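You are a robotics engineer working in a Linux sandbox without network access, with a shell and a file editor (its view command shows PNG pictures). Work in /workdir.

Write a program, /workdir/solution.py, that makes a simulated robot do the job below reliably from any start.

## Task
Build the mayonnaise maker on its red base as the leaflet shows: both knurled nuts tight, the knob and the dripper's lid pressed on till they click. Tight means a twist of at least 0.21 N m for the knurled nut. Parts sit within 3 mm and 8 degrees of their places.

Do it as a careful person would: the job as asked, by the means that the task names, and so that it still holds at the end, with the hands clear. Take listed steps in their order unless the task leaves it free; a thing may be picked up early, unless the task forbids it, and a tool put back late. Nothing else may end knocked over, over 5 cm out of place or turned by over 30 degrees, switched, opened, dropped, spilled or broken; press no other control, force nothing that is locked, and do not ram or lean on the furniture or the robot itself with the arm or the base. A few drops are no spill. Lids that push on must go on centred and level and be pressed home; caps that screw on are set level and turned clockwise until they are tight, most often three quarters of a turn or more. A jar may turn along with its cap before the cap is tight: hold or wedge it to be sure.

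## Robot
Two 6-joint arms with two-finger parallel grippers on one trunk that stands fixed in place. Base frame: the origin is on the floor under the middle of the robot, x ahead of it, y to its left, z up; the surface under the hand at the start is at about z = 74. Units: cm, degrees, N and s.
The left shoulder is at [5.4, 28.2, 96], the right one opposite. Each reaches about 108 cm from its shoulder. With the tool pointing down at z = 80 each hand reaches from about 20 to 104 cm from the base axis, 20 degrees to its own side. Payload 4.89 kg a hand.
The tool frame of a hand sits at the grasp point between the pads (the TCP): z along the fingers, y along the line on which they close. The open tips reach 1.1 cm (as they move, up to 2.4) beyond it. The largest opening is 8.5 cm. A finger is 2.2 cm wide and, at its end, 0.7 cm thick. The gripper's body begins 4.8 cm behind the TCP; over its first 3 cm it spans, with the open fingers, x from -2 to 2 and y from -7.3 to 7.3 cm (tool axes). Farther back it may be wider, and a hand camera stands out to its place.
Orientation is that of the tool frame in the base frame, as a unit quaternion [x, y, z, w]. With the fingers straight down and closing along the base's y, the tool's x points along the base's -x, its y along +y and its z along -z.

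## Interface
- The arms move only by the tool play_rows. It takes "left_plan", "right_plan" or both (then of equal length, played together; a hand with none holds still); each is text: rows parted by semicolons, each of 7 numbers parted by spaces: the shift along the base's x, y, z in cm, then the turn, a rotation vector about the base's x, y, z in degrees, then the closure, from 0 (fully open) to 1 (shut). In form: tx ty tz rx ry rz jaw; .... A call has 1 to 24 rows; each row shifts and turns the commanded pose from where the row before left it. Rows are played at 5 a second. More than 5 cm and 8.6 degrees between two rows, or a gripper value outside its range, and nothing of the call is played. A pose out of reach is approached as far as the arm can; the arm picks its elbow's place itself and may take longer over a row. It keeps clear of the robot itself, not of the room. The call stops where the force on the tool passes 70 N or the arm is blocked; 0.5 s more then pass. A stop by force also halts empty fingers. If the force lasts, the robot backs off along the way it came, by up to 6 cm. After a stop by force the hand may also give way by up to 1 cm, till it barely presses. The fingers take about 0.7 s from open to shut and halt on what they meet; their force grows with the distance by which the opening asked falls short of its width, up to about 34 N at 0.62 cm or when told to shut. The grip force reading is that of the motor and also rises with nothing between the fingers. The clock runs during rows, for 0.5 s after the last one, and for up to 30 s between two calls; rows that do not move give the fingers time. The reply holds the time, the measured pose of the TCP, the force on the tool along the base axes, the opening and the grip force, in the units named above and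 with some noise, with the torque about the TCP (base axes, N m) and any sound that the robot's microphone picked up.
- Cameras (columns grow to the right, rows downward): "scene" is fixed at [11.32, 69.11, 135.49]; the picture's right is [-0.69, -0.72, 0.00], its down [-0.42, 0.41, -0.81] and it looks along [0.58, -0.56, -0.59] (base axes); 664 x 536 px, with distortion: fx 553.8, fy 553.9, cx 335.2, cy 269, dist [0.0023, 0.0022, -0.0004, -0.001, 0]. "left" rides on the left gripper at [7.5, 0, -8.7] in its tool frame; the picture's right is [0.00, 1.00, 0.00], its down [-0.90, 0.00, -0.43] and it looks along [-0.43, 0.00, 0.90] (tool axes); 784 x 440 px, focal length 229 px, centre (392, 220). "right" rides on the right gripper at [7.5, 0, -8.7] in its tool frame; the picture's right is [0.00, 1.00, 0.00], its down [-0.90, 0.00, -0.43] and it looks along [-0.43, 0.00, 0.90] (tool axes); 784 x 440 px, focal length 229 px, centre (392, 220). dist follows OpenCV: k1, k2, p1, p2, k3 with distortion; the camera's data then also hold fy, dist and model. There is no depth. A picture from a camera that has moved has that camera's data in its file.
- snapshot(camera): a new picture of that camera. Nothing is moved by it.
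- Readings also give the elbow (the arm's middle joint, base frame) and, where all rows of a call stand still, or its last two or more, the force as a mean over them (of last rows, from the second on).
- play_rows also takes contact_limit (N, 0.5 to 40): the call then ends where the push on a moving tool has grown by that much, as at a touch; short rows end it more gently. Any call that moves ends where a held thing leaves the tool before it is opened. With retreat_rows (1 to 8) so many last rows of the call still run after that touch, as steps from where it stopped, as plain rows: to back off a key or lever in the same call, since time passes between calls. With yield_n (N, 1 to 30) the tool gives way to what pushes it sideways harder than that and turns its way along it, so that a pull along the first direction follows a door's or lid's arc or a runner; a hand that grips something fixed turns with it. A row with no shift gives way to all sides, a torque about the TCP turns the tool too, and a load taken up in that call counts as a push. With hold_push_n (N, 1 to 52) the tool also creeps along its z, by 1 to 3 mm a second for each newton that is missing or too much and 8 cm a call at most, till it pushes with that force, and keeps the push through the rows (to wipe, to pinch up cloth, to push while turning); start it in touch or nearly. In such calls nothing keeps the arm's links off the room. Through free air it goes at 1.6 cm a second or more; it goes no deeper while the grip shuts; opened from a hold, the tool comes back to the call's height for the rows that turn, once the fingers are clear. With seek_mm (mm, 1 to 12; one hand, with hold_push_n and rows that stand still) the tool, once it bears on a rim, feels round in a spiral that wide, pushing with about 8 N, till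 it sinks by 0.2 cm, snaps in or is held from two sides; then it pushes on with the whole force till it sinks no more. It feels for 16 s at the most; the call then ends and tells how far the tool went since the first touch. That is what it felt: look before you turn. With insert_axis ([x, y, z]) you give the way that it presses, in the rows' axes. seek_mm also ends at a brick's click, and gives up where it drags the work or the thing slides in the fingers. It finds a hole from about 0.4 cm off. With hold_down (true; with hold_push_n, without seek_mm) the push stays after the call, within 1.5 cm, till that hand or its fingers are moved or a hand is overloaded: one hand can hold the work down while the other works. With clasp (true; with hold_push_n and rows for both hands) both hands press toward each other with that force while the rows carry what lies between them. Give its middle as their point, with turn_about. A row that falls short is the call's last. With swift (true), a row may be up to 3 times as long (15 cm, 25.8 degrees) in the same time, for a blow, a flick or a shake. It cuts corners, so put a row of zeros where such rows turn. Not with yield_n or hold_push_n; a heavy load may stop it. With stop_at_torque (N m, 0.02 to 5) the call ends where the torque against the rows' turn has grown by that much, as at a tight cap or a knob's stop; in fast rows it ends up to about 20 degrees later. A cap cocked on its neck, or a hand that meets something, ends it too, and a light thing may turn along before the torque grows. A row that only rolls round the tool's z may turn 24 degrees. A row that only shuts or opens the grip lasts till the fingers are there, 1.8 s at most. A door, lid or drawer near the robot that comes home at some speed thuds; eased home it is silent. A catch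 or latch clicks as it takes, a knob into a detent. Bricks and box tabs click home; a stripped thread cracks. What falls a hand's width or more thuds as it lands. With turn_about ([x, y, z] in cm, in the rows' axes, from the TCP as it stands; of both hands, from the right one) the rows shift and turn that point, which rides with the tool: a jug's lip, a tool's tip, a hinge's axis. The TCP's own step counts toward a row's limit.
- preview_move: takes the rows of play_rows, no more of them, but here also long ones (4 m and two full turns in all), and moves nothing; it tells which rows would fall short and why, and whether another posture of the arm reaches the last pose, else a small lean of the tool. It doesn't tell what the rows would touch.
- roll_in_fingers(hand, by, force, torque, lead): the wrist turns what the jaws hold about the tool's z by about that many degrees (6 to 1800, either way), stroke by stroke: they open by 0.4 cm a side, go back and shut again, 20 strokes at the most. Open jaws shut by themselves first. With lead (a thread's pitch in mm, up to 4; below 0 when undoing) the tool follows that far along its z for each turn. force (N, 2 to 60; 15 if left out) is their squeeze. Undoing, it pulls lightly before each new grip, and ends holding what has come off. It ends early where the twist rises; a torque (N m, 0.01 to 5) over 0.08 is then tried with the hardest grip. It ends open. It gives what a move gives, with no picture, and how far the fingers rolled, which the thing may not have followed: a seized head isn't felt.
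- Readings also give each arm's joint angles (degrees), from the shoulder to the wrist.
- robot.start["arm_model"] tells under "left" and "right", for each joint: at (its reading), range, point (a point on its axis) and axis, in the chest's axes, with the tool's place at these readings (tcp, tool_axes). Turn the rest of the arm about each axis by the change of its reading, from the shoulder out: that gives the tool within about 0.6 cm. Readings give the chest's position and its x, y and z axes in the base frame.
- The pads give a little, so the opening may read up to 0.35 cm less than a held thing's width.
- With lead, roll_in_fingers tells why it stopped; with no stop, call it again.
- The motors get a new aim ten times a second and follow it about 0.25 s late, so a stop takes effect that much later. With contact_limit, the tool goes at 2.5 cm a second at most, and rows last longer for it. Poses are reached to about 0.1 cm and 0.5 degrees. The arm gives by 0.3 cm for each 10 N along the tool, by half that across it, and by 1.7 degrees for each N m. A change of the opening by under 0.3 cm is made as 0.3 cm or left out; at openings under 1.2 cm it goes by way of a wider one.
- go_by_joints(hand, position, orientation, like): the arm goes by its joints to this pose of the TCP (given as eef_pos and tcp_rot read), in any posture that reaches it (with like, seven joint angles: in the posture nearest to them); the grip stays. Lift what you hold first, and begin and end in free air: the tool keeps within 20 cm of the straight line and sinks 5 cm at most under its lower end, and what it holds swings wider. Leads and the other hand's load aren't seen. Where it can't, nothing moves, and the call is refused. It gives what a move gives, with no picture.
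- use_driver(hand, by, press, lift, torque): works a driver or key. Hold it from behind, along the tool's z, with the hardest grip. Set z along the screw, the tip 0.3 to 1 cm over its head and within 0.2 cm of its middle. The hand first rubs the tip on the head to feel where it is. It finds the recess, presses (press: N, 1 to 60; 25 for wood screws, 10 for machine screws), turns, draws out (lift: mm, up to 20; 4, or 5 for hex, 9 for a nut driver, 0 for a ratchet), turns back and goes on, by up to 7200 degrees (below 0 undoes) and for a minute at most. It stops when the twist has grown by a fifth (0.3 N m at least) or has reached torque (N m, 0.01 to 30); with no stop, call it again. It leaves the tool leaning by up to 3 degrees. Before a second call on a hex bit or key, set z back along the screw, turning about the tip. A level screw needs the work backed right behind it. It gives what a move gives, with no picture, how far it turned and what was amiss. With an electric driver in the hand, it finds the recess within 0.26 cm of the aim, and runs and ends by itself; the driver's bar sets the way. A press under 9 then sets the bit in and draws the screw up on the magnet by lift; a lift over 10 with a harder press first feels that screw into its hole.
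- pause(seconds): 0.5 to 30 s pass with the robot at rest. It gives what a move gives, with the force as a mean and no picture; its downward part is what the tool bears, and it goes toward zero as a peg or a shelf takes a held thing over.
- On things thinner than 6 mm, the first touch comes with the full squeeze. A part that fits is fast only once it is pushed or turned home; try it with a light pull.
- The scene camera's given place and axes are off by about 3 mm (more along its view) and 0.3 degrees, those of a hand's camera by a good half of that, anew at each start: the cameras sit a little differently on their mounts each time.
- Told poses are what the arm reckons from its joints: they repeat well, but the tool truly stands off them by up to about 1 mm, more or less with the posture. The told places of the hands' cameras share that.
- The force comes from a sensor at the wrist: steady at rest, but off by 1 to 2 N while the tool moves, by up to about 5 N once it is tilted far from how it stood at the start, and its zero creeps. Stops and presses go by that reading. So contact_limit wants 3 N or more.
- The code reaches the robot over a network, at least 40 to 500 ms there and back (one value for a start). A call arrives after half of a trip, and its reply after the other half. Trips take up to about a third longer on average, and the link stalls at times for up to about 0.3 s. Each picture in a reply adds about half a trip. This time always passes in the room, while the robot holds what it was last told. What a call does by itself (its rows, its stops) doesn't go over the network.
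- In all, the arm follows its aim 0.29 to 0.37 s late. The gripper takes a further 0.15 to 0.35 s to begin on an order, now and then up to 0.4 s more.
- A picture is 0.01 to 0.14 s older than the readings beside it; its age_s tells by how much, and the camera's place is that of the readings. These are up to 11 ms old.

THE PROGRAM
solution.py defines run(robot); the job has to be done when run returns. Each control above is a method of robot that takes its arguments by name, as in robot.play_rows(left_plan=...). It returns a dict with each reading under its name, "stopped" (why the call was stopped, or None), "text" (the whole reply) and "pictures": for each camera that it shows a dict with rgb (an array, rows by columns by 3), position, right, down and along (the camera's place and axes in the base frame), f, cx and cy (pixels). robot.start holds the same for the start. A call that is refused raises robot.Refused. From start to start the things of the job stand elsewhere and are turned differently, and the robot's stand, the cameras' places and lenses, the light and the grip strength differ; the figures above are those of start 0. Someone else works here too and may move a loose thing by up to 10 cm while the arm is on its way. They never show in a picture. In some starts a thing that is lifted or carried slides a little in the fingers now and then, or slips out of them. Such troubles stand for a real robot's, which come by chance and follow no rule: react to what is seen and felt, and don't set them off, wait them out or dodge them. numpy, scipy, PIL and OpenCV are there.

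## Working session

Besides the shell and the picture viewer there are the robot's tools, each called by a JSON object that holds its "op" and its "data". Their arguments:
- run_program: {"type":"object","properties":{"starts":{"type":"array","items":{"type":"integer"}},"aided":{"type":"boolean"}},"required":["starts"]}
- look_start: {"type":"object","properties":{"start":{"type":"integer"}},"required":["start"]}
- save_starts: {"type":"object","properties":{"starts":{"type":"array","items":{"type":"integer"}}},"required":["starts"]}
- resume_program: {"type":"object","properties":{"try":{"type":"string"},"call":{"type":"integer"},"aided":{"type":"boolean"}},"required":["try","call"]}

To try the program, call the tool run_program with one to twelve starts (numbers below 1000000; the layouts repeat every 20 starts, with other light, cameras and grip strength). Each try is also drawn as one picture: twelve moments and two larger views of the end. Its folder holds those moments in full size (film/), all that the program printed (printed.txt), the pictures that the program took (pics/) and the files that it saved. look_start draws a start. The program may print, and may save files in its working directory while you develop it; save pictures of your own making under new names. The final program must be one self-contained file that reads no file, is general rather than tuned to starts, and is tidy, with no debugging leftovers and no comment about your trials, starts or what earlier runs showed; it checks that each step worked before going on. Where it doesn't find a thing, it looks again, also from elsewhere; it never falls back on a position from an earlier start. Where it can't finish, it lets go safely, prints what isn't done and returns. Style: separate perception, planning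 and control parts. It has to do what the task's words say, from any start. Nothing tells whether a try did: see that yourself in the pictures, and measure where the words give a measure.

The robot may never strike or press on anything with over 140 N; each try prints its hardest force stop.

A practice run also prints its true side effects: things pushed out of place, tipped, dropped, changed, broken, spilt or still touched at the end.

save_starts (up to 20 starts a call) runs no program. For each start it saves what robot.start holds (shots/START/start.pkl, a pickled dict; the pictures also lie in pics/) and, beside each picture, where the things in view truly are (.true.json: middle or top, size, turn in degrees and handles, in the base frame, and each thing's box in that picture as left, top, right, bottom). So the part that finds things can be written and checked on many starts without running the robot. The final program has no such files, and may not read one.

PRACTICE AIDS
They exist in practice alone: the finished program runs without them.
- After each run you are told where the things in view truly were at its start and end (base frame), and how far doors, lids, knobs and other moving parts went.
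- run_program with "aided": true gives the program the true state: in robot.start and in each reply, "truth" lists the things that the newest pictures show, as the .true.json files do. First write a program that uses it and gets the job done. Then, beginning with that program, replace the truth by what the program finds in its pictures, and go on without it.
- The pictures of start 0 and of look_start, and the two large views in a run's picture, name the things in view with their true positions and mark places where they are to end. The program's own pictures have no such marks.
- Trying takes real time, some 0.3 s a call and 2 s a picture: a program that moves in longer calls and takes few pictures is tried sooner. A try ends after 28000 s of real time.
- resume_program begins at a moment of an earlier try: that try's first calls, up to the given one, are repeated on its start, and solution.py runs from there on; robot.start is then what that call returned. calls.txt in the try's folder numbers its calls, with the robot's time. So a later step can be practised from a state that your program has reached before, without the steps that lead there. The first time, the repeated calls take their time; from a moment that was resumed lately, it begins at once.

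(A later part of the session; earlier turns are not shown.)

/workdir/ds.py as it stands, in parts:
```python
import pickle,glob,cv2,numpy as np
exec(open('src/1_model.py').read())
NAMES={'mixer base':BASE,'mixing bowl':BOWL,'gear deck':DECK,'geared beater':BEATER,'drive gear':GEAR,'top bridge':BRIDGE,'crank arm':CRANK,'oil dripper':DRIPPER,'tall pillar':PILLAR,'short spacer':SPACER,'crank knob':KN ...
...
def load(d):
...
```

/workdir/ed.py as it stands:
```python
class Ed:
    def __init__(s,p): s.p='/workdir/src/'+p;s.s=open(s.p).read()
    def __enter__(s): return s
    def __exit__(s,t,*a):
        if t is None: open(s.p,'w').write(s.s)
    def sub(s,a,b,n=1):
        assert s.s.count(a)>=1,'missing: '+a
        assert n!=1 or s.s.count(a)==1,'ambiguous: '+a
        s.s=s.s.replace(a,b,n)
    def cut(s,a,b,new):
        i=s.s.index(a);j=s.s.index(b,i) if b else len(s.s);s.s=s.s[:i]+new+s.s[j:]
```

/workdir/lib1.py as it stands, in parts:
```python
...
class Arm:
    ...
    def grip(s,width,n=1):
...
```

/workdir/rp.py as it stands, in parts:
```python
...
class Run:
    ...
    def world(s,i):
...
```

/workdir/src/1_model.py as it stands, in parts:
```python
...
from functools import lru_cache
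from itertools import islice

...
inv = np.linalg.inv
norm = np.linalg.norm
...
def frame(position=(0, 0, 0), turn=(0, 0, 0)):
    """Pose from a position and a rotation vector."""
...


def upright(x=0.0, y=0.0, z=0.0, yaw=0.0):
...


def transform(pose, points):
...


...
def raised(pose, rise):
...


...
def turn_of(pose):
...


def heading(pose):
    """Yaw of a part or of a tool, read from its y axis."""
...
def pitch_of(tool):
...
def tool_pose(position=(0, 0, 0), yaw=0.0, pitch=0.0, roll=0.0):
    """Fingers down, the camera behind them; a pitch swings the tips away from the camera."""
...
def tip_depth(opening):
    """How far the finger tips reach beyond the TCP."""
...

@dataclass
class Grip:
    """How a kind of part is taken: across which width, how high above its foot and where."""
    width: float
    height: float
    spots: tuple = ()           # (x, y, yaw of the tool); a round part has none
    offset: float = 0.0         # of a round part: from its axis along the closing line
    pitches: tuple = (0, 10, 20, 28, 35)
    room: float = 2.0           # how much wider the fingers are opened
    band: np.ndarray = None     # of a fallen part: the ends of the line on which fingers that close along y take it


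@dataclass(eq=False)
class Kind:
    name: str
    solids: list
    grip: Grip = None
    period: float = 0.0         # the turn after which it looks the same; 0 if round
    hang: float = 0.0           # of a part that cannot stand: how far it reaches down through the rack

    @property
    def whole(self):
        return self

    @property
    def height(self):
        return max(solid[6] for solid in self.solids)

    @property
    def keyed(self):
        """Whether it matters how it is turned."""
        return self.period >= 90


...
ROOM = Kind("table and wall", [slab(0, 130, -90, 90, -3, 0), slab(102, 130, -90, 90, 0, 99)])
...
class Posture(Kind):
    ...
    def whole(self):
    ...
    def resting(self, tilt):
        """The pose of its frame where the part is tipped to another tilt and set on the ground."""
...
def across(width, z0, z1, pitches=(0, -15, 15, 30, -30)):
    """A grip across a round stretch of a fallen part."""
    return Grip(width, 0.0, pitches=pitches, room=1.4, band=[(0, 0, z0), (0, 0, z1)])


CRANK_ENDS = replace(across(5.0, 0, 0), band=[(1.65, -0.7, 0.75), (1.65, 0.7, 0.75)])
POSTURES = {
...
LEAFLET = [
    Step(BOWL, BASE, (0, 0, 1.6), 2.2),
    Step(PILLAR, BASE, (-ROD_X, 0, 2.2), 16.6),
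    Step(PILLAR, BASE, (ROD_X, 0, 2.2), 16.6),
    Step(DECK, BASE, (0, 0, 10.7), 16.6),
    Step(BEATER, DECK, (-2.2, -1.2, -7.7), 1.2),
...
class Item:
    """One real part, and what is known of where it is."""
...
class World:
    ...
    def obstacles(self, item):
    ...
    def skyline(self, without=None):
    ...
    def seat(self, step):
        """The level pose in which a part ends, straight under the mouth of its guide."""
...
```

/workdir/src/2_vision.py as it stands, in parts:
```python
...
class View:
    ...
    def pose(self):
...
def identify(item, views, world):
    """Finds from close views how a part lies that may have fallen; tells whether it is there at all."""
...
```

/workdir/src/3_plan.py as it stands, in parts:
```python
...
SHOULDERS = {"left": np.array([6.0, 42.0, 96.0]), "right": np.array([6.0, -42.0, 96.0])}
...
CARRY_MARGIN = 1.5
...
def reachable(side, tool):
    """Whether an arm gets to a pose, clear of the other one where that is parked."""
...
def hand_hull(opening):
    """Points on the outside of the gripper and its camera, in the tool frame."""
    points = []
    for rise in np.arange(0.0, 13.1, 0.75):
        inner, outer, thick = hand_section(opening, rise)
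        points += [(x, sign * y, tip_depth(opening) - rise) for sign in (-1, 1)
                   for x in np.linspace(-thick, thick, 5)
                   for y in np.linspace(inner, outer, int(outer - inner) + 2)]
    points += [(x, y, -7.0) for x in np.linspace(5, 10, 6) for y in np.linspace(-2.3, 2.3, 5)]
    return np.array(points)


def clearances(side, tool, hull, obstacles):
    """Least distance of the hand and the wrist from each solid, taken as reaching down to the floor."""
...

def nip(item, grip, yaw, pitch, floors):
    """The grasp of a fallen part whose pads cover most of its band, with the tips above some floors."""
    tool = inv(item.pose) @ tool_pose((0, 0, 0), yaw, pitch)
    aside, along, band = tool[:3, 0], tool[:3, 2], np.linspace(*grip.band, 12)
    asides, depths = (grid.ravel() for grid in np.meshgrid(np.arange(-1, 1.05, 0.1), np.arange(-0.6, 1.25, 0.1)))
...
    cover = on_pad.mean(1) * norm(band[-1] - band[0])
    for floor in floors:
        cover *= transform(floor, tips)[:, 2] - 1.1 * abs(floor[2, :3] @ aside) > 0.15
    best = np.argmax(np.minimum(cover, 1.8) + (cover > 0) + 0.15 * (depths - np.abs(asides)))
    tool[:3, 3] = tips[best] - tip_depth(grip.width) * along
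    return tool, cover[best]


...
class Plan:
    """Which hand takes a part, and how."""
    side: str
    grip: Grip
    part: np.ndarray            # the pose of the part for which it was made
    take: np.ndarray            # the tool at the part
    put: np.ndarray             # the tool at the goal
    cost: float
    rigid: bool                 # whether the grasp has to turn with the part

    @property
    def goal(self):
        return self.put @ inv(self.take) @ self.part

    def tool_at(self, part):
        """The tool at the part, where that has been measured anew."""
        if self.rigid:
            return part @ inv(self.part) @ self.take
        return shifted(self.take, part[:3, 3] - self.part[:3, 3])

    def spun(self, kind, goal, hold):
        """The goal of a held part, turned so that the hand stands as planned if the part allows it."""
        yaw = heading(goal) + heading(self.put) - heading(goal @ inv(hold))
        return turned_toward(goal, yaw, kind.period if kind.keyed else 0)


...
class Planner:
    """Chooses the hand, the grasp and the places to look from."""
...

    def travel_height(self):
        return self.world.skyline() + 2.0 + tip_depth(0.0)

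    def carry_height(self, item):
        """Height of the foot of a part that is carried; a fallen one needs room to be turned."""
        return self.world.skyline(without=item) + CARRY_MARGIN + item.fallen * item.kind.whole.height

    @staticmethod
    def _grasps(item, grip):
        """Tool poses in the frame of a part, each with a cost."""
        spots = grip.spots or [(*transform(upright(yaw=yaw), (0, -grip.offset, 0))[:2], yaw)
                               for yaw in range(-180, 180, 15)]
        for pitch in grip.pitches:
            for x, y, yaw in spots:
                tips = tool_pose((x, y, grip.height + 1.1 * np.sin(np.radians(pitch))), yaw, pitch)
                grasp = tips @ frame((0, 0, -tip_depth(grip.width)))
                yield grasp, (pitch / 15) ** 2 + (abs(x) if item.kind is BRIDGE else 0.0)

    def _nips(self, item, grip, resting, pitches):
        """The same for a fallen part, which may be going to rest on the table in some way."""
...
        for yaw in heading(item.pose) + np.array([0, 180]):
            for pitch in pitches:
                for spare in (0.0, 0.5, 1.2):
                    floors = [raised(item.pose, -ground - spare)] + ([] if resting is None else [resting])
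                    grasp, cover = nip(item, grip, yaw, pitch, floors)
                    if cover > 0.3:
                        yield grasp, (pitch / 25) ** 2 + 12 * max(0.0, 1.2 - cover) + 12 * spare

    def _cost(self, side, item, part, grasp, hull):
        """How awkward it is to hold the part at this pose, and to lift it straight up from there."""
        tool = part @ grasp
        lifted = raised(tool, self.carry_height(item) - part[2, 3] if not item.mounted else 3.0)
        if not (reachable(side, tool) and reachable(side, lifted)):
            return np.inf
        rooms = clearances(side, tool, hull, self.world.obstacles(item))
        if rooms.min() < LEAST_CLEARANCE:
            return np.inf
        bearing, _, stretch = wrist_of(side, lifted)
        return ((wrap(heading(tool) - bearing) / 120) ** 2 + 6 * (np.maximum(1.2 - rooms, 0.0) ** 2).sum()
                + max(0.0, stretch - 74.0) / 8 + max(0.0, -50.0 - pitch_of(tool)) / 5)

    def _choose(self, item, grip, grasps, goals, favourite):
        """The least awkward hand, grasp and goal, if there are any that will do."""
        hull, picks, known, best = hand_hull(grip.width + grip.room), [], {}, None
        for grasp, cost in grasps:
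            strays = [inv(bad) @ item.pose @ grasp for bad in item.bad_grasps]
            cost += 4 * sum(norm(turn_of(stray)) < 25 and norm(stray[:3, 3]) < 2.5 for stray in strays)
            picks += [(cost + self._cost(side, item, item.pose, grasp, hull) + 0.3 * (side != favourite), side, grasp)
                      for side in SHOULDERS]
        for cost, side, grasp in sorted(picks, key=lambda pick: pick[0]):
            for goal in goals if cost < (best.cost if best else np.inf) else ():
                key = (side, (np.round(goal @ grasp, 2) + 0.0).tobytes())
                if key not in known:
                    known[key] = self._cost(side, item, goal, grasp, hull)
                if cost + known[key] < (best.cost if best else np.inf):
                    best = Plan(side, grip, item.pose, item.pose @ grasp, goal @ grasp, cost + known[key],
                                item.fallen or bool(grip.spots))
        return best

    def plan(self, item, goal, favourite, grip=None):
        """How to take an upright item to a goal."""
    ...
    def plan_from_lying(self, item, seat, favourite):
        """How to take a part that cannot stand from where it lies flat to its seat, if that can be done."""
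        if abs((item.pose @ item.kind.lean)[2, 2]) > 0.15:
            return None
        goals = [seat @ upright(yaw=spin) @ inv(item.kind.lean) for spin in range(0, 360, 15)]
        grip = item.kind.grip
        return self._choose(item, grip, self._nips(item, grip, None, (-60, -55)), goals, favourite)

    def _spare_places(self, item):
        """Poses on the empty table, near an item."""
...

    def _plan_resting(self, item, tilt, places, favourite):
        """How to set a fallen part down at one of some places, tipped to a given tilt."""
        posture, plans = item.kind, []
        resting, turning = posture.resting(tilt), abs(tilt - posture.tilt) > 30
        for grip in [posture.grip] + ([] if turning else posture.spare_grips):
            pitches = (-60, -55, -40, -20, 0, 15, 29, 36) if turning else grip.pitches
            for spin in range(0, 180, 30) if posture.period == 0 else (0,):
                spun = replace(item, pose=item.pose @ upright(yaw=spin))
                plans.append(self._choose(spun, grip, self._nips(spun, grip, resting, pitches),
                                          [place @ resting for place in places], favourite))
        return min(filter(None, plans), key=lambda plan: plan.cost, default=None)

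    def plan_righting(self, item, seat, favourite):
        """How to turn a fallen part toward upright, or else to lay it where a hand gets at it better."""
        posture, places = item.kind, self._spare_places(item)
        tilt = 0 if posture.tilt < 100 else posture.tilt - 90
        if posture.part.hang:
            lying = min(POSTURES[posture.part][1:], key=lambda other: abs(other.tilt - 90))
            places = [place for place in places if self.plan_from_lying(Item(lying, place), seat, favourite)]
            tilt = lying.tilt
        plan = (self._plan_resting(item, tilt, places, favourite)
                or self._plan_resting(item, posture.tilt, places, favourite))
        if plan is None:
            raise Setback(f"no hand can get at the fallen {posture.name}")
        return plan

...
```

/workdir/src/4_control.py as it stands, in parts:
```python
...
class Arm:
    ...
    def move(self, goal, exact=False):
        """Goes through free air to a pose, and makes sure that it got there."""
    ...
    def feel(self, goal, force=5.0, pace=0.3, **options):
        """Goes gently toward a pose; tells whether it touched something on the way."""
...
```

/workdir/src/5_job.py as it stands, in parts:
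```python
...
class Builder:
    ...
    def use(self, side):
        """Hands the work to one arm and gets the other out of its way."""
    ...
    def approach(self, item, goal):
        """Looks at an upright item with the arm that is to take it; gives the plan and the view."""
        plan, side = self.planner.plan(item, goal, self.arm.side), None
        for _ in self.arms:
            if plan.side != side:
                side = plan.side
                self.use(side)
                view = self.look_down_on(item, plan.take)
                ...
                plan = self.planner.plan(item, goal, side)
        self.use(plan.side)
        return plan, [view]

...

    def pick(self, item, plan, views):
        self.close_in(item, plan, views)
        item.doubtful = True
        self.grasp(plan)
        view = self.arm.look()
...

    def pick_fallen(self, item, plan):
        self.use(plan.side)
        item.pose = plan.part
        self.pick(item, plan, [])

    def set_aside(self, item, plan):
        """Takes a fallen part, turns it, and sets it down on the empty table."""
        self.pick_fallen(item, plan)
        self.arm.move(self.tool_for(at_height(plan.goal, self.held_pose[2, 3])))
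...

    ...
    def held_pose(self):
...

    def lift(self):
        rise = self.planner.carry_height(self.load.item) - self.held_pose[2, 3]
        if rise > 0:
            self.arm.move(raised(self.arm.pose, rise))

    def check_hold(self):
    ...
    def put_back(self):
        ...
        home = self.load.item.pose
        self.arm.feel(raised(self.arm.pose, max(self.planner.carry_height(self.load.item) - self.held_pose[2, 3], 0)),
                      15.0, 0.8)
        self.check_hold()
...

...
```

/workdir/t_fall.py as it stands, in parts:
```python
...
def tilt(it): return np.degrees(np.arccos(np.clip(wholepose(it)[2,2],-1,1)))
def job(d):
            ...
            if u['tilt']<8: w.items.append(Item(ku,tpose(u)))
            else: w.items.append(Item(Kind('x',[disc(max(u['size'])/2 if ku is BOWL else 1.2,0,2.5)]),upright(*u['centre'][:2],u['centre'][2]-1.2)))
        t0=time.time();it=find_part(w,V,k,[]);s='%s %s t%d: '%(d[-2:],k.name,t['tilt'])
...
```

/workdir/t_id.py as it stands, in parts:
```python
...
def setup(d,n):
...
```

```bash
cd /workdir && sed -i "s/Kind('x',/Kind('bowl',/" t_fall.py && export OMP_NUM_THREADS=1 OPENBLAS_NUM_THREADS=1; time python3 t_fall.py 'runs/021*' | cut -c1-150
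```

```text
46 bowl t175: NOT FOUND | NO IDENT 4s
46 crank t97: search [-0.19  0.04  0.3 ] t96 | ident [-0.12 -0.01  0.2 ] t98 [0.95 0.81 0.76] 22s
46 spacer t90: search [-21.14  23.09  -1.61] t90 | NO IDENT 5s
46 lid t55: search [-0.09 -0.17  0.47] t79 | ident [0.01 0.01 0.15] t56 [0.84 0.76 0.91] 11s
47 beater t85: search [-0.1   0.22  0.31] t89 | ident [-0.14  0.19  0.21] t87 [0.75 0.71 0.89] 10s
48 beater t85: search [-0.01 -0.03  0.02] t83 | ident [ 0.02 -0.01  0.01] t84 [0.92 0.93 0.94] 9s
48 crank t90: search [-0.07 -0.12  0.02] t80 | ident [-0.03  0.04  0.06] t90 [0.86 0.57 0.51] 21s
48 knob t86: search [-0.04  0.07  0.02] t90 | ident [-0.02  0.06  0.03] t89 [0.91 0.77 0.95] 5s
48 lid t180: search [0.04 0.05 0.08] t176 | ident [0.04 0.04 0.09] t180 [0.81 0.8  0.83] 10s
49 beater t56: NOT FOUND | ident [ 0.01 -0.09 -0.75] t84 [0.31 0.63 0.21] 9s
49 bridge t180: search [0.04 0.01 0.05] t0 | ident [0.03 0.03 0.04] t0 [0.99 0.97 0.96] 5s
49 crank t69: search [ 0.02 -0.07 -0.16] t85 | ident [ 0.03 -0.08 -0.05] t86 [0.52 0.64 0.97] 27s
49 pillar t90: search [-0.02 -0.13  0.46] t85 | ident [ 0.04 -0.1   0.3 ] t91 [0.63 0.64 0.73] 12s
49 knob t87: search [-0.08 -0.05  0.01] t92 | ident [-0.07 -0.04  0.02] t88 [0.86 0.76 0.9 ] 5s
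50 lid t180: search [-0.08 -0.16 -0.42] t12 | ident [-0.05 -0.04  0.02] t180 [0.7  0.79 0.75] 9s
51 beater t85: search [-0.02  0.01  0.06] t83 | ident [-0.01  0.01  0.05] t84 [0.77 0.89 0.87] 9s
52 bowl t174: NOT FOUND | NO IDENT 3s
52 spacer t90: search [-0.05 -0.02  0.09] t90 | ident [-0.05 -0.02  0.09] t91 [0.79 0.83 0.89] 4s
53 lid t5: search [-0.12 -0.11  0.23] t0 | ident [-0.28 -0.05  0.57] t23 [0.99 0.97 0.85] 3s
54 beater t85: search [-0.16  0.05 -0.02] t84 | ident [-0.14  0.05  0.  ] t84 [0.87 0.87 0.88] 8s
54 dripper t90: search [-0.   -0.04 -0.02] t88 | ident [-0.01 -0.01  0.01] t90 [0.88 0.84 0.8 ] 7s
54 pillar t76: search [ 0.32  0.29 -1.16] t96 | ident [0.13 0.07 0.18] t76 [0.56 0.78 0.63] 12s
54 pillar t84: search [-0.   -0.06  0.4 ] t86 | ident [-0.   -0.04  0.35] t86 [0.68 0.82 0.61] 9s
54 spacer t90: search [-0.17 -0.01  0.41] t99 | ident [ 0.02 -0.    0.12] t90 [0.73 0.64 0.8 ] 6s
55 bowl t170: NOT FOUND | NO IDENT 3s
55 beater t85: search [-0.04 -0.09 -0.06] t83 | ident [-0.06 -0.11  0.02] t85 [0.73 0.96 0.85] 8s
55 gear t121: search [ 0.08 -0.04  0.46] t118 | ident [ 0.1  -0.04  0.28] t119 [0.8  0.64 0.67] 12s
55 crank t166: search [22.99 11.88 -0.28] t164 | ident [-0.28  0.09  1.24] t21 [0.82 0.73 0.73] 25s
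real	3m37.026s
user	6m55.371s
sys	0m3.687s
```

```bash
cd /workdir && grep -n "" runs/023_start51/notes.txt | sed -n '/--- righting/,/===== crank/p' | head -32 | cut -c1-200; cat > t_pl.py <<'EOF'
from t_id import *
for a in sys.argv[1:]:
    d,n=glob.glob('runs/%s_start*%s'%(a[:3],a[3:].split('/')[0]))[0],int(a.split('/')[1])
    R,e,vs,it,w,T=setup(d,n);ok=identify(it,vs,w);w0=R.world(e['views'][0])
    for o in w.items: o.mounted=any(m.mounted and m.kind is o.kind and norm(m.pose[:3,3]-o.pose[:3,3])<.6 for m in w0.items)
    step=LEAFLET[R.log[e['views'][0]]['step']];seat=w.seat(step) if any(o.mounted and o.kind is step.host for o in w.items) else upright(62,12,90);P=Planner(w);t0=time.time()
    try:
        p=it.kind.whole.hang and P.plan_from_lying(it,seat,'left');how='direct'
        if not p: p=P.plan_righting(it,seat,'left');how='aside'
        print(a,it.kind.name,it.kind.tilt,how,p.side,p.grip.width,'pitch %.0f yaw %.0f -> %.0f %.0f cost %.1f'%(pitch_of(p.take),heading(p.take),pitch_of(p.put),heading(p.put),p.cost),p.goal[:3,3],'%.0fs'%(time.time()-t0))
    except Setback as x: print(a,x,'%.0fs'%(time.time()-t0))
EOF
python3 t_pl.py 02352/0 02353/0 02354/0 02356/0
```

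```text
43:  242.3 #116  --- righting
44:  242.3 #116  set_aside
45:  242.3 #116   close_in lid left pitch -55 yaw 87 -> pitch 35 yaw -0 cost 17.5 to [52.   20.   75.59]
46:  257.2 #121    fit lid 180 STRAYED [36] [0.69] 118 moved [-0.04  0.04  0.02] [-0.   0.1 -0.3] at [44.97 21.08 75.04] tilt 180 err [-0.03  0.08  0.14] true tilt 180
47:  259.9 #123    fit lid 180 STRAYED [36, 37] [0.7  0.62] 231 moved [-0.01  0.    0.06] [-0.   0.2  0.5] at [44.96 21.09 75.1 ] tilt 179 err [-0.04  0.09  0.2 ] true tilt 180
48:  262.4 #125   fit lid 180 GRIPPED [38] [0.51] 99 moved [-0.05 -0.    0.01] [-0.   0.   0.3] at [44.92 21.09 75.11] tilt 179 err [0.02 0.09 0.21] true tilt 180
49:  288.2 #135   touch at 4.0 N short [ 0.04 -0.03  0.72] F [-0.1  2.5  0.3]
50:  293.2 #138   examine
51:  313.5 #151    identify lid [41, 42, 43] True 90 at [51.22 20.08 75.7 ] tilt 90 err [0.02 0.08 0.1 ] true tilt 90
52:  313.5 #151  set_aside
53:  322.0 #153   close_in lid right pitch 29 yaw 179 -> pitch -61 yaw -180 cost 19.6 to [44.   12.   74.95]
54:  333.3 #158    fit lid 90 STRAYED [44] [0.81] 64 moved [0.   0.02 0.02] [-0.  -0.2  0.4] at [51.21 20.1  75.72] tilt 89 err [0.01 0.1  0.12] true tilt 90
55:  338.5 #161    touch at 6.0 N short [ 0.1  -0.08  3.04] F [ 0.1 -0.5 -0.1]
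56:  338.5 #161    SETBACK the hand met something on its way to the lid
57:  338.5 #161  clear_hand
58:  347.1 #163  survey
59:  374.0 #178   stock base[  64.4   12.2   74.  -102. ] bridge[ 78.1  14.4  74.2 -95.6] deck[ 51.6  37.5  74.1 -65.4] bowl[73.4 37.9 74.2  1.6] gear[48.5  0.4 74.1 28. ] beater[81.4 -8.4 75.4 -3.4] 
60:  374.0 #178   examine
61:  395.6 #189    identify lid [51, 52, 53] True 90 at [51.23 20.11 75.69] tilt 89 err [0.03 0.11 0.09] true tilt 90
62:  395.6 #189  ===== crank
80:  558.7 #265  --- righting
81:  558.7 #265  set_aside
82:  558.7 #265   close_in crank right pitch -55 yaw -4 -> pitch 34 yaw -45 cost 17.8 to [ 44.   -20.    74.85]
83:  572.3 #270    fit crank 180 STRAYED [71] [0.73] 99 moved [ 0.02 -0.02  0.  ] [-0.   0.2  0.6] at [ 44.9  -27.81  74.86] tilt 166 err [ 0.   -0.01  0.06] true tilt 166
84:  576.8 #273    fit crank 180 STRAYED [71, 72] [0.71 0.55] 201 moved [0.01 0.01 0.07] [-0.   0.1 -0.3] at [ 44.91 -27.8   74.92] tilt 166 err [ 0.01 -0.    0.12] true tilt 166
85:  582.7 #277   fit crank 180 GRIPPED [73] [0.49] 78 moved [ 0.07  0.05 -0.  ] [-0.   0.  -0.2] at [ 44.98 -27.75  74.92] tilt 166 err [ 0.08 -0.05  0.02] true tilt 166
86:  605.6 #285   touch at 4.0 N short [0.02 0.05 0.61] F [-0.6 -1.7  1.5]
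87:  611.0 #288   examine
88:  632.9 #301    identify crank [76, 77, 78] True 90 at [ 43.65 -19.2   74.95] tilt 90 err [0.05 0.1  0.15] true tilt 90
89:  632.9 #301  set_aside
90:  632.9 #301   close_in crank right pitch 29 yaw 149 -> pitch -61 yaw 1 cost 17.1 to [ 44.  -28.   75.2]
91:  650.4 #307    fit crank 90 STRAYED [79] [0.53] 115 moved [-0.01 -0.02 -0.05] [-0.  -0.  -0.6] at [ 43.65 -19.22  74.9 ] tilt 90 err [0.05 0.08 0.1 ] true tilt 90
02352/0 no hand can get at the fallen beater 8sTraceback (most recent call last):
  File "/workdir/t_pl.py", line 9, in <module>
    if not p: p=P.plan_righting(it,seat,'left');how='aside'
                ~~~~~~~~~~~~~~~^^^^^^^^^^^^^^^^
  File "<string>", line 220, in plan_righting
AttributeError: 'Kind' object has no attribute 'tilt'
```

```bash
cd /workdir && python3 - <<'EOF'
from t_id import *
for a in ('53','54','56'):
    d='runs/023_start'+a
    R,e,vs,it,w,T=setup(d,0);p0=it.pose[:3,3];ok=identify(it,vs,w);print(a,p0,ok,it.fallen,it.pose[:3,3],[(t['centre'],t['tilt']) for t in T],[(k,p[:3,3]) for k,p in e['others'] if k=='beater'])
EOF
python3 - <<'EOF'
import cv2,glob
f=sorted(glob.glob('/workdir/runs/023_start51/film/*'));print(f)
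im=cv2.imread('/workdir/start0/pics/000_scene.png');print(im.shape)
cv2.imwrite('/workdir/v/a.png',cv2.imread(f[3]))
EOF
```

```text
53 [72.68 45.5  74.01] True False [72.68 45.5  74.01] [([72.7, 45.6, 78.1], 0), ([72.7, 45.6, 78.1], 0), ([72.7, 45.6, 78.1], 0)] [('beater', array([ 78.18, -11.61,  75.32])), ('beater', array([ 78.74, -17.54,  75.33]))]
54 [57.44 -1.49 74.11] True True [57.45 -1.49 74.11] [([62.3, -0.9, 75.4], 85), ([62.3, -0.9, 75.4], 85), ([62.3, -0.9, 75.4], 85)] [('beater', array([ 82.26, -16.47,  75.32]))]
56 [83.46 16.65 74.01] True True [83.47 16.65 74.  ] [([85.4, 12.2, 75.4], 85), ([85.4, 12.2, 75.4], 85), ([85.4, 12.2, 75.4], 85)] [('beater', array([89.03, -5.46, 75.17]))]
['/workdir/runs/023_start51/film/00_0s.png', '/workdir/runs/023_start51/film/01_40s.png', '/workdir/runs/023_start51/film/02_102s.png', '/workdir/runs/023_start51/film/03_145s.png', '/workdir/runs/023_start51/film/04_211s.png', '/workdir/runs/023_start51/film/05_299s.png', '/workdir/runs/023_start51/film/06_480s.png', '/workdir/runs/023_start51/film/07_667s.png', '/workdir/runs/023_start51/film/08_869s.png', '/workdir/runs/023_start51/film/09_1016s.png', '/workdir/runs/023_start51/film/10_1187s.png', '/workdir/runs/023_start51/film/11_1372s.png']
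(536, 664, 3)
```

View /workdir/v/a.png

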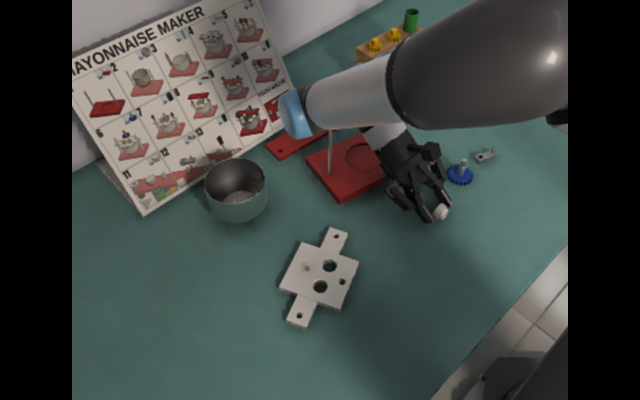

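```bash
cd /workdir && grep -h "identify\|SETBACK\|INJ" runs/023_start53/notes.txt | head -6 | cut -c1-170; python3 - <<'EOF'
from ed import Ed
with Ed('3_plan.py') as e:
    e.sub('''    points += [(x, y, -7.0) for x in np.linspace(5, 10, 6) for y in np.linspace(-2.3, 2.3, 5)]
''','''    points += [(x, y, z) for x in np.linspace(4, 10, 9) for y in np.linspace(-2.4, 2.4, 7) for z in (-7, -9.5, -12)]
''')
EOF
cat >> t_pl.py <<'EOF'
    if os.environ.get('DBG'):
        for g in [it.kind.grip]+it.kind.spare_grips:
            hull=hand_hull(g.width+g.room)
            for gr,c in P._nips(it,g,it.kind.resting(it.kind.tilt),g.pitches):
                if c>11: continue
                tool=it.pose@gr;O=w.obstacles(it);names=[o.kind.name for o in O+[Item(ROOM,None)] for _ in o.kind.solids];r=clearances('right',tool,hull,O)
                print('  ',g.width,'p%.0f y%.0f c%.1f'%(pitch_of(tool),heading(tool),c),[reachable(s,tool) for s in SHOULDERS],names[r.argmin()],'%.1f'%r.min())
EOF
DBG=1 python3 t_pl.py 02352/0; python3 t_pl.py 02353/1 02353/2 02354/0 02356/0
```

```text
  106.5 #47    SETBACK the bowl is not where it was
  165.6 #75    identify bowl [27, 28, 29] True UPRIGHT at [72.7  45.51 78.11] tilt 0 err [ 0.   -0.09  0.01] true tilt 0
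  425.0 #223   INJECTED DROP beater [ 69.1    3.09 104.5 ]
  427.4 #225    SETBACK the beater has slipped out
  475.0 #249    identify beater [81, 82, 83] True 85 at [70.05  0.53 75.55] tilt 84 err [-0.05  0.03  0.15] true tilt 85
  475.0 #249   SETBACK no hand can get at the fallen beater
02352/0 no hand can get at the fallen beater 8s
   1.4 p0 y8 c0.0 [np.False_, np.True_] rack 0.1
   1.4 p0 y8 c6.0 [np.False_, np.True_] rack 0.1
   1.4 p-15 y8 c0.4 [np.False_, np.False_] leaflet 0.3
   1.4 p-15 y8 c6.4 [np.False_, np.False_] leaflet 0.3
   1.4 p15 y8 c0.4 [np.True_, np.True_] rack -0.7
   1.4 p15 y8 c6.4 [np.True_, np.True_] rack -0.8
   1.4 p30 y8 c1.4 [np.True_, np.True_] rack -2.3
   1.4 p30 y8 c7.4 [np.True_, np.True_] rack -2.0
   1.4 p-30 y8 c1.4 [np.False_, np.False_] table and wall -2.9
   1.4 p-30 y8 c7.4 [np.False_, np.False_] table and wall -3.0
   1.4 p0 y-172 c0.0 [np.False_, np.False_] rack 0.6
   1.4 p0 y-172 c6.0 [np.False_, np.False_] rack 0.6
   1.4 p-15 y-172 c0.4 [np.True_, np.False_] rack -0.7
   1.4 p-15 y-172 c6.4 [np.True_, np.False_] rack -0.8
   1.4 p15 y-172 c0.4 [np.False_, np.False_] leaflet 0.3
   1.4 p15 y-172 c6.4 [np.False_, np.False_] leaflet 0.3
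   1.4 p30 y-172 c1.4 [np.False_, np.False_] table and wall -2.9
   1.4 p30 y-172 c7.4 [np.False_, np.False_] table and wall -3.0
   1.4 p-30 y-172 c1.4 [np.True_, np.False_] rack -2.3
   1.4 p-30 y-172 c7.4 [np.True_, np.False_] rack -2.0
   0.4 p0 y8 c0.0 [np.True_, np.True_] rack -3.0
   0.4 p0 y8 c6.0 [np.True_, np.True_] rack -3.0
   0.4 p0 y-172 c0.0 [np.False_, np.False_] rack -3.0
   0.4 p0 y-172 c6.0 [np.False_, np.False_] rack -3.0
   3.3 p0 y8 c0.0 [np.True_, np.True_] rack -0.1
   3.3 p0 y8 c6.0 [np.True_, np.True_] rack -0.1
   3.3 p-15 y8 c0.4 [np.False_, np.False_] rack 0.5
   3.3 p-15 y8 c6.4 [np.False_, np.False_] rack 0.6
   3.3 p15 y8 c0.4 [np.True_, np.True_] rack -1.6
   3.3 p15 y8 c6.4 [np.True_, np.True_] rack -1.5
   3.3 p30 y8 c1.4 [np.True_, np.True_] rack -2.9
   3.3 p30 y8 c7.4 [np.True_, np.True_] rack -2.9
   3.3 p-30 y8 c1.4 [np.False_, np.False_] table and wall -1.6
   3.3 p-30 y8 c7.4 [np.False_, np.False_] table and wall -1.8
   3.3 p0 y-172 c0.0 [np.False_, np.False_] rack -0.1
   3.3 p0 y-172 c6.0 [np.False_, np.False_] rack -0.1
   3.3 p-15 y-172 c0.4 [np.True_, np.False_] rack -1.6
   3.3 p-15 y-172 c6.4 [np.True_, np.False_] rack -1.5
   3.3 p15 y-172 c0.4 [np.False_, np.False_] rack 0.5
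   3.3 p15 y-172 c6.4 [np.False_, np.False_] rack 0.6
   3.3 p30 y-172 c1.4 [np.False_, np.False_] table and wall -1.6
   3.3 p30 y-172 c7.4 [np.False_, np.False_] table and wall -1.8
   3.3 p-30 y-172 c1.4 [np.True_, np.False_] rack -2.9
   3.3 p-30 y-172 c7.4 [np.True_, np.False_] rack -2.9
02353/1 no hand can get at the fallen beater 9sTraceback (most recent call last):
  File "/workdir/t_pl.py", line 4, in <module>
    R,e,vs,it,w,T=setup(d,n);ok=identify(it,vs,w);w0=R.world(e['views'][0])
                  ~~~~~^^^^^
  File "/workdir/t_id.py", line 18, in setup
    R=Run(d);e=pickle.load(open(d+'/log.pkl','rb'))['idents'][n];vs=[R.view(i) for i in e['views']];k=KINDS[e['kind']]
               ~~~~~~~~~~~~~~~~~~~~~~~~~~~~~~~~~~~~~~~~~~~~~~^^^
IndexError: list index out of range
```

```bash
cd /workdir && python3 - <<'EOF'
from ed import Ed
with Ed('1_model.py') as e:
    e.sub('''    band: np.ndarray = None     # of a fallen part: the ends of the line on which fingers that close along y take it
''','''    band: np.ndarray = None     # of a fallen part: the ends of the line on which fingers that close along y take it
    rolls: tuple = (0,)         # how far the hand may be turned about that line
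''')
    e.sub('''room=1.4, band=[(0, 0, z0), (0, 0, z1)])''','''room=1.4, band=[(0, 0, z0), (0, 0, z1)],
                rolls=(0, -14, 14, -28, 28))''')
    e.sub('''band=[(1.65, -0.7, 0.75), (1.65, 0.7, 0.75)])''','''band=[(1.65, -0.7, 0.75), (1.65, 0.7, 0.75)], rolls=(0,))''')
with Ed('3_plan.py') as e:
    e.cut('def nip(','@dataclass\nclass Plan','''def nip(tool, grip, floors):
    """Shifts a tool so that its pads cover most of a fallen part's band, with the tips above some floors."""
    aside, along, band = tool[:3, 0], tool[:3, 2], np.linspace(*grip.band, 12)
    asides, depths = (grid.ravel() for grid in np.meshgrid(np.arange(-1, 1.05, 0.1), np.arange(-0.6, 1.25, 0.1)))
    tips = band.mean(0) + asides[:, None] * aside + depths[:, None] * along
    on_pad = (np.abs((band - tips[:, None]) @ aside) < 1.05) & ((band - tips[:, None]) @ along < -0.05)
    cover = on_pad.mean(1) * norm(band[-1] - band[0])
    for floor in floors:
        corner = np.abs(floor[2, :3] @ tool[:3, :2]) @ (1.1, (grip.width + grip.room) / 2 + 0.7)
        cover *= transform(floor, tips)[:, 2] - corner > 0.15
    best = np.argmax(np.minimum(cover, 1.8) + (cover > 0) + 0.15 * (depths - np.abs(asides)))
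    return frame(tips[best] - tip_depth(grip.width) * along, turn_of(tool)), cover[best]


''')
    e.sub('''    rigid: bool                 # whether the grasp has to turn with the part
''','''    rigid: bool                 # whether the grasp has to turn with the part
    headroom: float             # how much higher the part is carried, so that it can be turned
''')
    e.cut('    def carry_height(','    @staticmethod\n    def _grasps','''    def carry_height(self, item):
        """Height of the foot of a part that is carried."""
        return self.world.skyline(without=item) + CARRY_MARGIN

''')
    e.cut('    def _nips(','    def _cost(','''    def _nips(self, item, grip, resting, pitches, rolls=(0,)):
        """The same for a fallen part, which may be going to rest on the table in some way."""
        ground = self.world.ground(transform(item.pose, grip.band), item).min()
        axis = (grip.band[1] - grip.band[0]) / norm(grip.band[1] - grip.band[0])
        for yaw, pitch, roll, spare in product((0, 180), pitches, rolls, (0.0, 0.5, 1.2)):
            tool = frame(turn=roll * axis) @ inv(item.pose) @ tool_pose(yaw=heading(item.pose) + yaw, pitch=pitch)
            floors = [raised(item.pose, -ground - spare)] + ([] if resting is None else [resting])
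            grasp, cover = nip(tool, grip, floors)
            if cover > 0.3:
                yield grasp, (pitch / 25) ** 2 + (roll / 12) ** 2 + 12 * max(0.0, 1.2 - cover) + 12 * spare

''')
    e.sub('def _cost(self, side, item, part, grasp, hull):','def _cost(self, side, item, part, grasp, hull, headroom):')
    e.sub('self.carry_height(item) - part[2, 3] if not item.mounted else 3.0)','3.0 if item.mounted else self.carry_height(item) + headroom - part[2, 3])')
    e.sub('def _choose(self, item, grip, grasps, goals, favourite):','def _choose(self, item, grip, grasps, goals, favourite, headroom=0.0):')
    e.sub('''            picks += [(cost + self._cost(side, item, item.pose, grasp, hull) + 0.3 * (side != favourite), side, grasp)
                      for side in SHOULDERS]''','''            picks += [(cost + self._cost(side, item, item.pose, grasp, hull, headroom) + 0.3 * (side != favourite),
                       side, grasp) for side in SHOULDERS]''')
    e.sub('self._cost(side, item, goal, grasp, hull)','self._cost(side, item, goal, grasp, hull, headroom)')
    e.sub('item.fallen or bool(grip.spots))','item.fallen or bool(grip.spots), headroom)')
    e.sub('''(-60, -55)), goals, favourite)''','''(-60, -55)), goals, favourite,
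                            item.kind.whole.height)''')
    e.cut('    def _plan_resting(','    def plan_righting(','''    def _plan_resting(self, item, tilt, places, favourite):
        """How to set a fallen part down at one of some places, tipped to a given tilt."""
        posture, plans = item.kind, []
        resting, turning = posture.resting(tilt), abs(tilt - posture.tilt) > 30
        for grip in [posture.grip] + ([] if turning else posture.spare_grips):
            pitches = (-60, -55, -40, -20, 0, 15, 29, 36) if turning else grip.pitches
            rolls = (0,) if turning or posture.period == 0 else grip.rolls
            for spin in range(0, 180, 30) if posture.period == 0 else (0,):
                spun = replace(item, pose=item.pose @ upright(yaw=spin))
                plans.append(self._choose(spun, grip, self._nips(spun, grip, resting, pitches, rolls),
                                          [place @ resting for place in places], favourite,
                                          posture.whole.height * turning))
        return min(filter(None, plans), key=lambda plan: plan.cost, default=None)

''')
with Ed('1_model.py') as e: e.sub('import islice','import islice, product')
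with Ed('5_job.py') as e:
    e.sub('''    def lift(self):
        rise = self.planner.carry_height(self.load.item) - self.held_pose[2, 3]
        if rise > 0:
            self.arm.move(raised(self.arm.pose, rise))
''','''    @property
    def rise_to_carry(self):
        item = self.load.item
        return max(self.planner.carry_height(item) + item.fallen * self.load.plan.headroom - self.held_pose[2, 3], 0.0)

    def lift(self):
        self.arm.move(raised(self.arm.pose, self.rise_to_carry))
''')
    e.sub('''        self.arm.feel(raised(self.arm.pose, max(self.planner.carry_height(self.load.item) - self.held_pose[2, 3], 0)),
                      15.0, 0.8)''','''        self.arm.feel(raised(self.arm.pose, self.rise_to_carry), 15.0, 0.8)''')
EOF
sed -i 's/g.pitches):/g.pitches,g.rolls):/' t_pl.py; python3 t_pl.py 02352/0 02353/1 02354/0 02356/0
```

```text
02352/0 no hand can get at the fallen beater 9s
02353/1 no hand can get at the fallen beater 12s
02354/0 beater 85 aside left 3.3 pitch -1 yaw 4 -> -1 42 cost 22.6 [44. 28. 74.] 10s
02356/0 no hand can get at the fallen beater 11s
```

```bash
cd /workdir && cat > t_pl.py <<'EOF'
from t_id import *
for a in sys.argv[1:]:
    d,n=glob.glob('runs/%s_start*%s'%(a[:3],a[3:].split('/')[0]))[0],int(a.split('/')[1])
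    R,e,vs,it,w,T=setup(d,n);ok=identify(it,vs,w);w0=R.world(e['views'][0])
    for o in w.items: o.mounted=any(m.mounted and m.kind is o.kind and norm(m.pose[:3,3]-o.pose[:3,3])<.6 for m in w0.items)
    step=LEAFLET[R.log[e['views'][0]]['step']];seat=w.seat(step) if any(o.mounted and o.kind is step.host for o in w.items) else upright(62,12,90);P=Planner(w);t0=time.time()
    try:
        p=it.kind.whole.hang and P.plan_from_lying(it,seat,'left');how='direct'
        if not p: p=P.plan_righting(it,seat,'left');how='aside'
        print(a,it.kind.name,it.kind.tilt,how,p.side,p.grip.width,'pitch %.0f yaw %.0f -> %.0f %.0f cost %.1f'%(pitch_of(p.take),heading(p.take),pitch_of(p.put),heading(p.put),p.cost),p.goal[:3,3],'%.0fs'%(time.time()-t0))
    except Setback as x: print(a,x,'%.0fs'%(time.time()-t0))
    if os.environ.get('DBG'):
        out=[]
        if it.kind.whole.hang: print('  places',sum(bool(P.plan_from_lying(Item(it.kind,q),seat,'left')) for q in P._spare_places(it)),it.pose[:3,3],heading(it.pose))
        for g in [it.kind.grip]+it.kind.spare_grips:
            hull=hand_hull(g.width+g.room)
            for gr,c in P._nips(it,g,it.kind.resting(it.kind.tilt),g.pitches,g.rolls):
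                tool=it.pose@gr;O=w.obstacles(it);names=[o.kind.name for o in O+[Item(ROOM,None)] for _ in o.kind.solids]
                for s in SHOULDERS:
                    if reachable(s,tool): r=clearances(s,tool,hull,O);out.append((-r.min(),'   %s %s p%.0f y%.0f r%.0f c%.1f %s %.1f lift %s'%(s,g.width,pitch_of(tool),heading(tool),np.degrees(np.arcsin(tool[2,1])),c,names[r.argmin()],r.min(),reachable(s,raised(tool,19)))))
        for _,s in sorted(out)[:5]: print(s)
EOF
DBG=1 python3 t_pl.py 02352/0 02353/1 02354/0 02356/0
```

```text
02352/0 no hand can get at the fallen beater 10s
  places 17 [85.76 -2.33 74.19] 7.798366166037219
   left 1.4 p0 y7 r-14 c15.8 leaflet 0.7 lift True
   right 1.4 p-0 y8 r-0 c14.4 rack 0.6 lift False
   left 1.4 p0 y7 r-14 c7.4 leaflet 0.5 lift True
   left 1.4 p0 y7 r-14 c1.4 table and wall 0.4 lift True
   left 1.4 p1 y6 r-28 c11.4 leaflet 0.4 lift True
02353/1 no hand can get at the fallen beater 13s
  places 17 [65.17 -0.49 74.17] -168.24313741240948
   left 1.4 p-14 y-171 r-28 c12.5 tray 0.2 lift True
   left 1.4 p14 y9 r28 c12.5 tray 0.2 lift True
   right 1.4 p14 y9 r28 c12.5 tray 0.2 lift True
   left 0.4 p0 y-168 r0 c0.0 base 0.1 lift True
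   left 0.4 p0 y12 r0 c0.0 base 0.1 lift True
02354/0 beater 85 aside left 3.3 pitch -1 yaw 4 -> -1 42 cost 22.6 [44. 28. 74.] 11s
  places 15 [57.45 -1.49 74.11] -172.97745880519028
   left 3.3 p-1 y4 r28 c5.4 table and wall 0.5 lift True
   left 3.3 p1 y-176 r-28 c5.4 table and wall 0.5 lift True
   right 3.3 p-1 y4 r28 c5.4 table and wall 0.5 lift True
   left 3.3 p-14 y-176 r-28 c13.8 table and wall 0.4 lift True
   left 3.3 p14 y4 r28 c13.8 table and wall 0.4 lift True
02356/0 no hand can get at the fallen beater 12s
  places 16 [83.47 16.65 74.  ] 113.67804837112787
   left 1.4 p-31 y-68 r28 c23.5 bridge 0.1 lift True
   right 1.4 p-31 y-68 r28 c23.5 bridge 0.1 lift True
   right 1.4 p-14 y112 r-28 c18.7 leaflet 0.1 lift True
   right 1.4 p14 y-68 r28 c18.7 leaflet 0.1 lift True
   left 1.4 p-1 y-68 r28 c11.4 leaflet -0.1 lift True
```

```bash
cd /workdir && python3 - <<'EOF'
from t_id import *
R,e,vs,it,w,T=setup('runs/023_start53',1);ok=identify(it,vs,w);P=Planner(w);g=it.kind.spare_grips[0];hull=hand_hull(g.width+g.room)
pl=P._spare_places(it);print([p[:3,3] for p in pl[::8]],P.carry_height(it),it.kind.resting(85))
for gr,c in P._nips(it,g,it.kind.resting(85),(0,),(0,)):
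    print(c,[P._cost(s,it,it.pose,gr,hull,0) for s in SHOULDERS],[P._cost('left',it,p@it.kind.resting(85),gr,hull,0) for p in pl[:8]])
    r=clearances('left',pl[0]@gr,hull,w.obstacles(it));print(r.min(),r.argmin(),len(r),(pl[0]@gr)[:3,3])
EOF
```

```text
[array([ 44., -20.,  74.]), array([ 44., -28.,  74.]), array([44., 28., 74.])] 92.07573874241038 [[1. 0. 0. 0.]
 [0. 1. 0. 0.]
 [0. 0. 1. 0.]
 [0. 0. 0. 1.]]
0.0 [np.float64(13.399536213976125), inf] [inf, inf, inf, inf, inf, np.float64(6.023765544183518), np.float64(5.591755986934126), np.float64(5.454778706511877)]
0.24657469503512175 46 48 [ 39.55 -20.    76.65]
6.0 [np.float64(10.944984216319185), inf] [inf, inf, inf, inf, inf, np.float64(3.13147624064002), np.float64(2.699479815337519), np.float64(2.562511837857658)]
0.5465665131581119 46 48 [ 39.55 -20.    76.95]
14.399999999999999 [np.float64(9.397684885049442), inf] [inf, inf, inf, inf, inf, np.float64(0.5695721359494922), np.float64(0.13760635328665585), np.float64(0.00066007986444426)]
1.2465474221117319 46 48 [ 39.56 -20.    77.65]
0.0 [np.float64(20.007449529033885), np.float64(19.933172339878837)] [inf, inf, inf, inf, inf, np.float64(6.0095173153681305), np.float64(6.728771698433567), inf]
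0.24657469503512175 46 48 [ 39.55 -20.    76.65]
6.0 [np.float64(17.556618168312035), np.float64(17.482340979156987)] [inf, inf, inf, inf, inf, np.float64(3.117272452873249), np.float64(3.8365328422903375), inf]
0.5465665131581119 46 48 [ 39.55 -20.    76.95]
14.399999999999999 [np.float64(16.018013437675975), np.float64(15.943736248520926)] [inf, inf, inf, inf, inf, np.float64(0.5554720446228238), np.float64(1.2747464431542526), inf]
1.2465474221117319 46 48 [ 39.56 -20.    77.65]
```

```bash
cd /workdir && python3 - <<'EOF'
from ed import Ed
with Ed('3_plan.py') as e:
    e.sub('''                spun = replace(item, pose=item.pose @ upright(yaw=spin))
                plans.append(self._choose(spun, grip, self._nips(spun, grip, resting, pitches, rolls),
                                          [place @ resting for place in places], favourite,
                                          posture.whole.height * turning))
''','''                nips = self._nips(replace(item, pose=item.pose @ upright(yaw=spin)), grip, resting, pitches, rolls)
                plans.append(self._choose(item, grip, [(upright(yaw=spin) @ grasp, cost) for grasp, cost in nips],
                                          [place @ resting @ upright(yaw=-spin) for place in places], favourite,
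                                          posture.whole.height * turning))
''')
    e.sub('transform(item.pose, grip.band), item).min()','transform(item.pose, grip.band)).min()')
with Ed('5_job.py') as e:
    e.sub('''    def pick_fallen(self, item, plan):
        self.use(plan.side)
        item.pose = plan.part
        self.pick(item, plan, [])

''','')
    e.sub('self.pick_fallen(item, plan)','self.pick(item, plan, [])',2)
    e.sub('''    def pick(self, item, plan, views):
''','''    def pick(self, item, plan, views):
        self.use(plan.side)
''')
    e.sub('''        self.use(plan.side)
        return plan, [view]''','''        self.use(plan.side)
        return plan, [view]''')
EOF
python3 t_pl.py 02352/0 02353/1 02354/0 02356/0 02351/{1,2,3,4,5,6} 02346/{0,1,9,10} 02350/19 2>&1 | tail -20
```

```text
02352/0 beater 85 aside left 1.4 pitch 0 yaw 7 -> 1 -1 cost 16.2 [60. 36. 74.] 10s
02353/1 beater 85 aside left 0.4 pitch 0 yaw -168 -> -0 -45 cost 18.9 [ 44. -20.  74.] 12s
02354/0 beater 85 aside left 3.3 pitch -1 yaw 4 -> -1 42 cost 14.2 [44. 28. 74.] 13s
02356/0 beater 85 aside left 1.4 pitch -31 yaw -68 -> -32 42 cost 41.3 [60. 44. 74.] 12s
Traceback (most recent call last):
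  File "/workdir/t_pl.py", line 4, in <module>
    R,e,vs,it,w,T=setup(d,n);ok=identify(it,vs,w);w0=R.world(e['views'][0])
                                                     ~~~~~~~^^^^^^^^^^^^^^^
  File "/workdir/rp.py", line 23, in world
    S=s.states[max(c for c in s.states if c<=s.log[i]['call'])]
               ~~~^^^^^^^^^^^^^^^^^^^^^^^^^^^^^^^^^^^^^^^^^^^^
ValueError: max() iterable argument is empty
```

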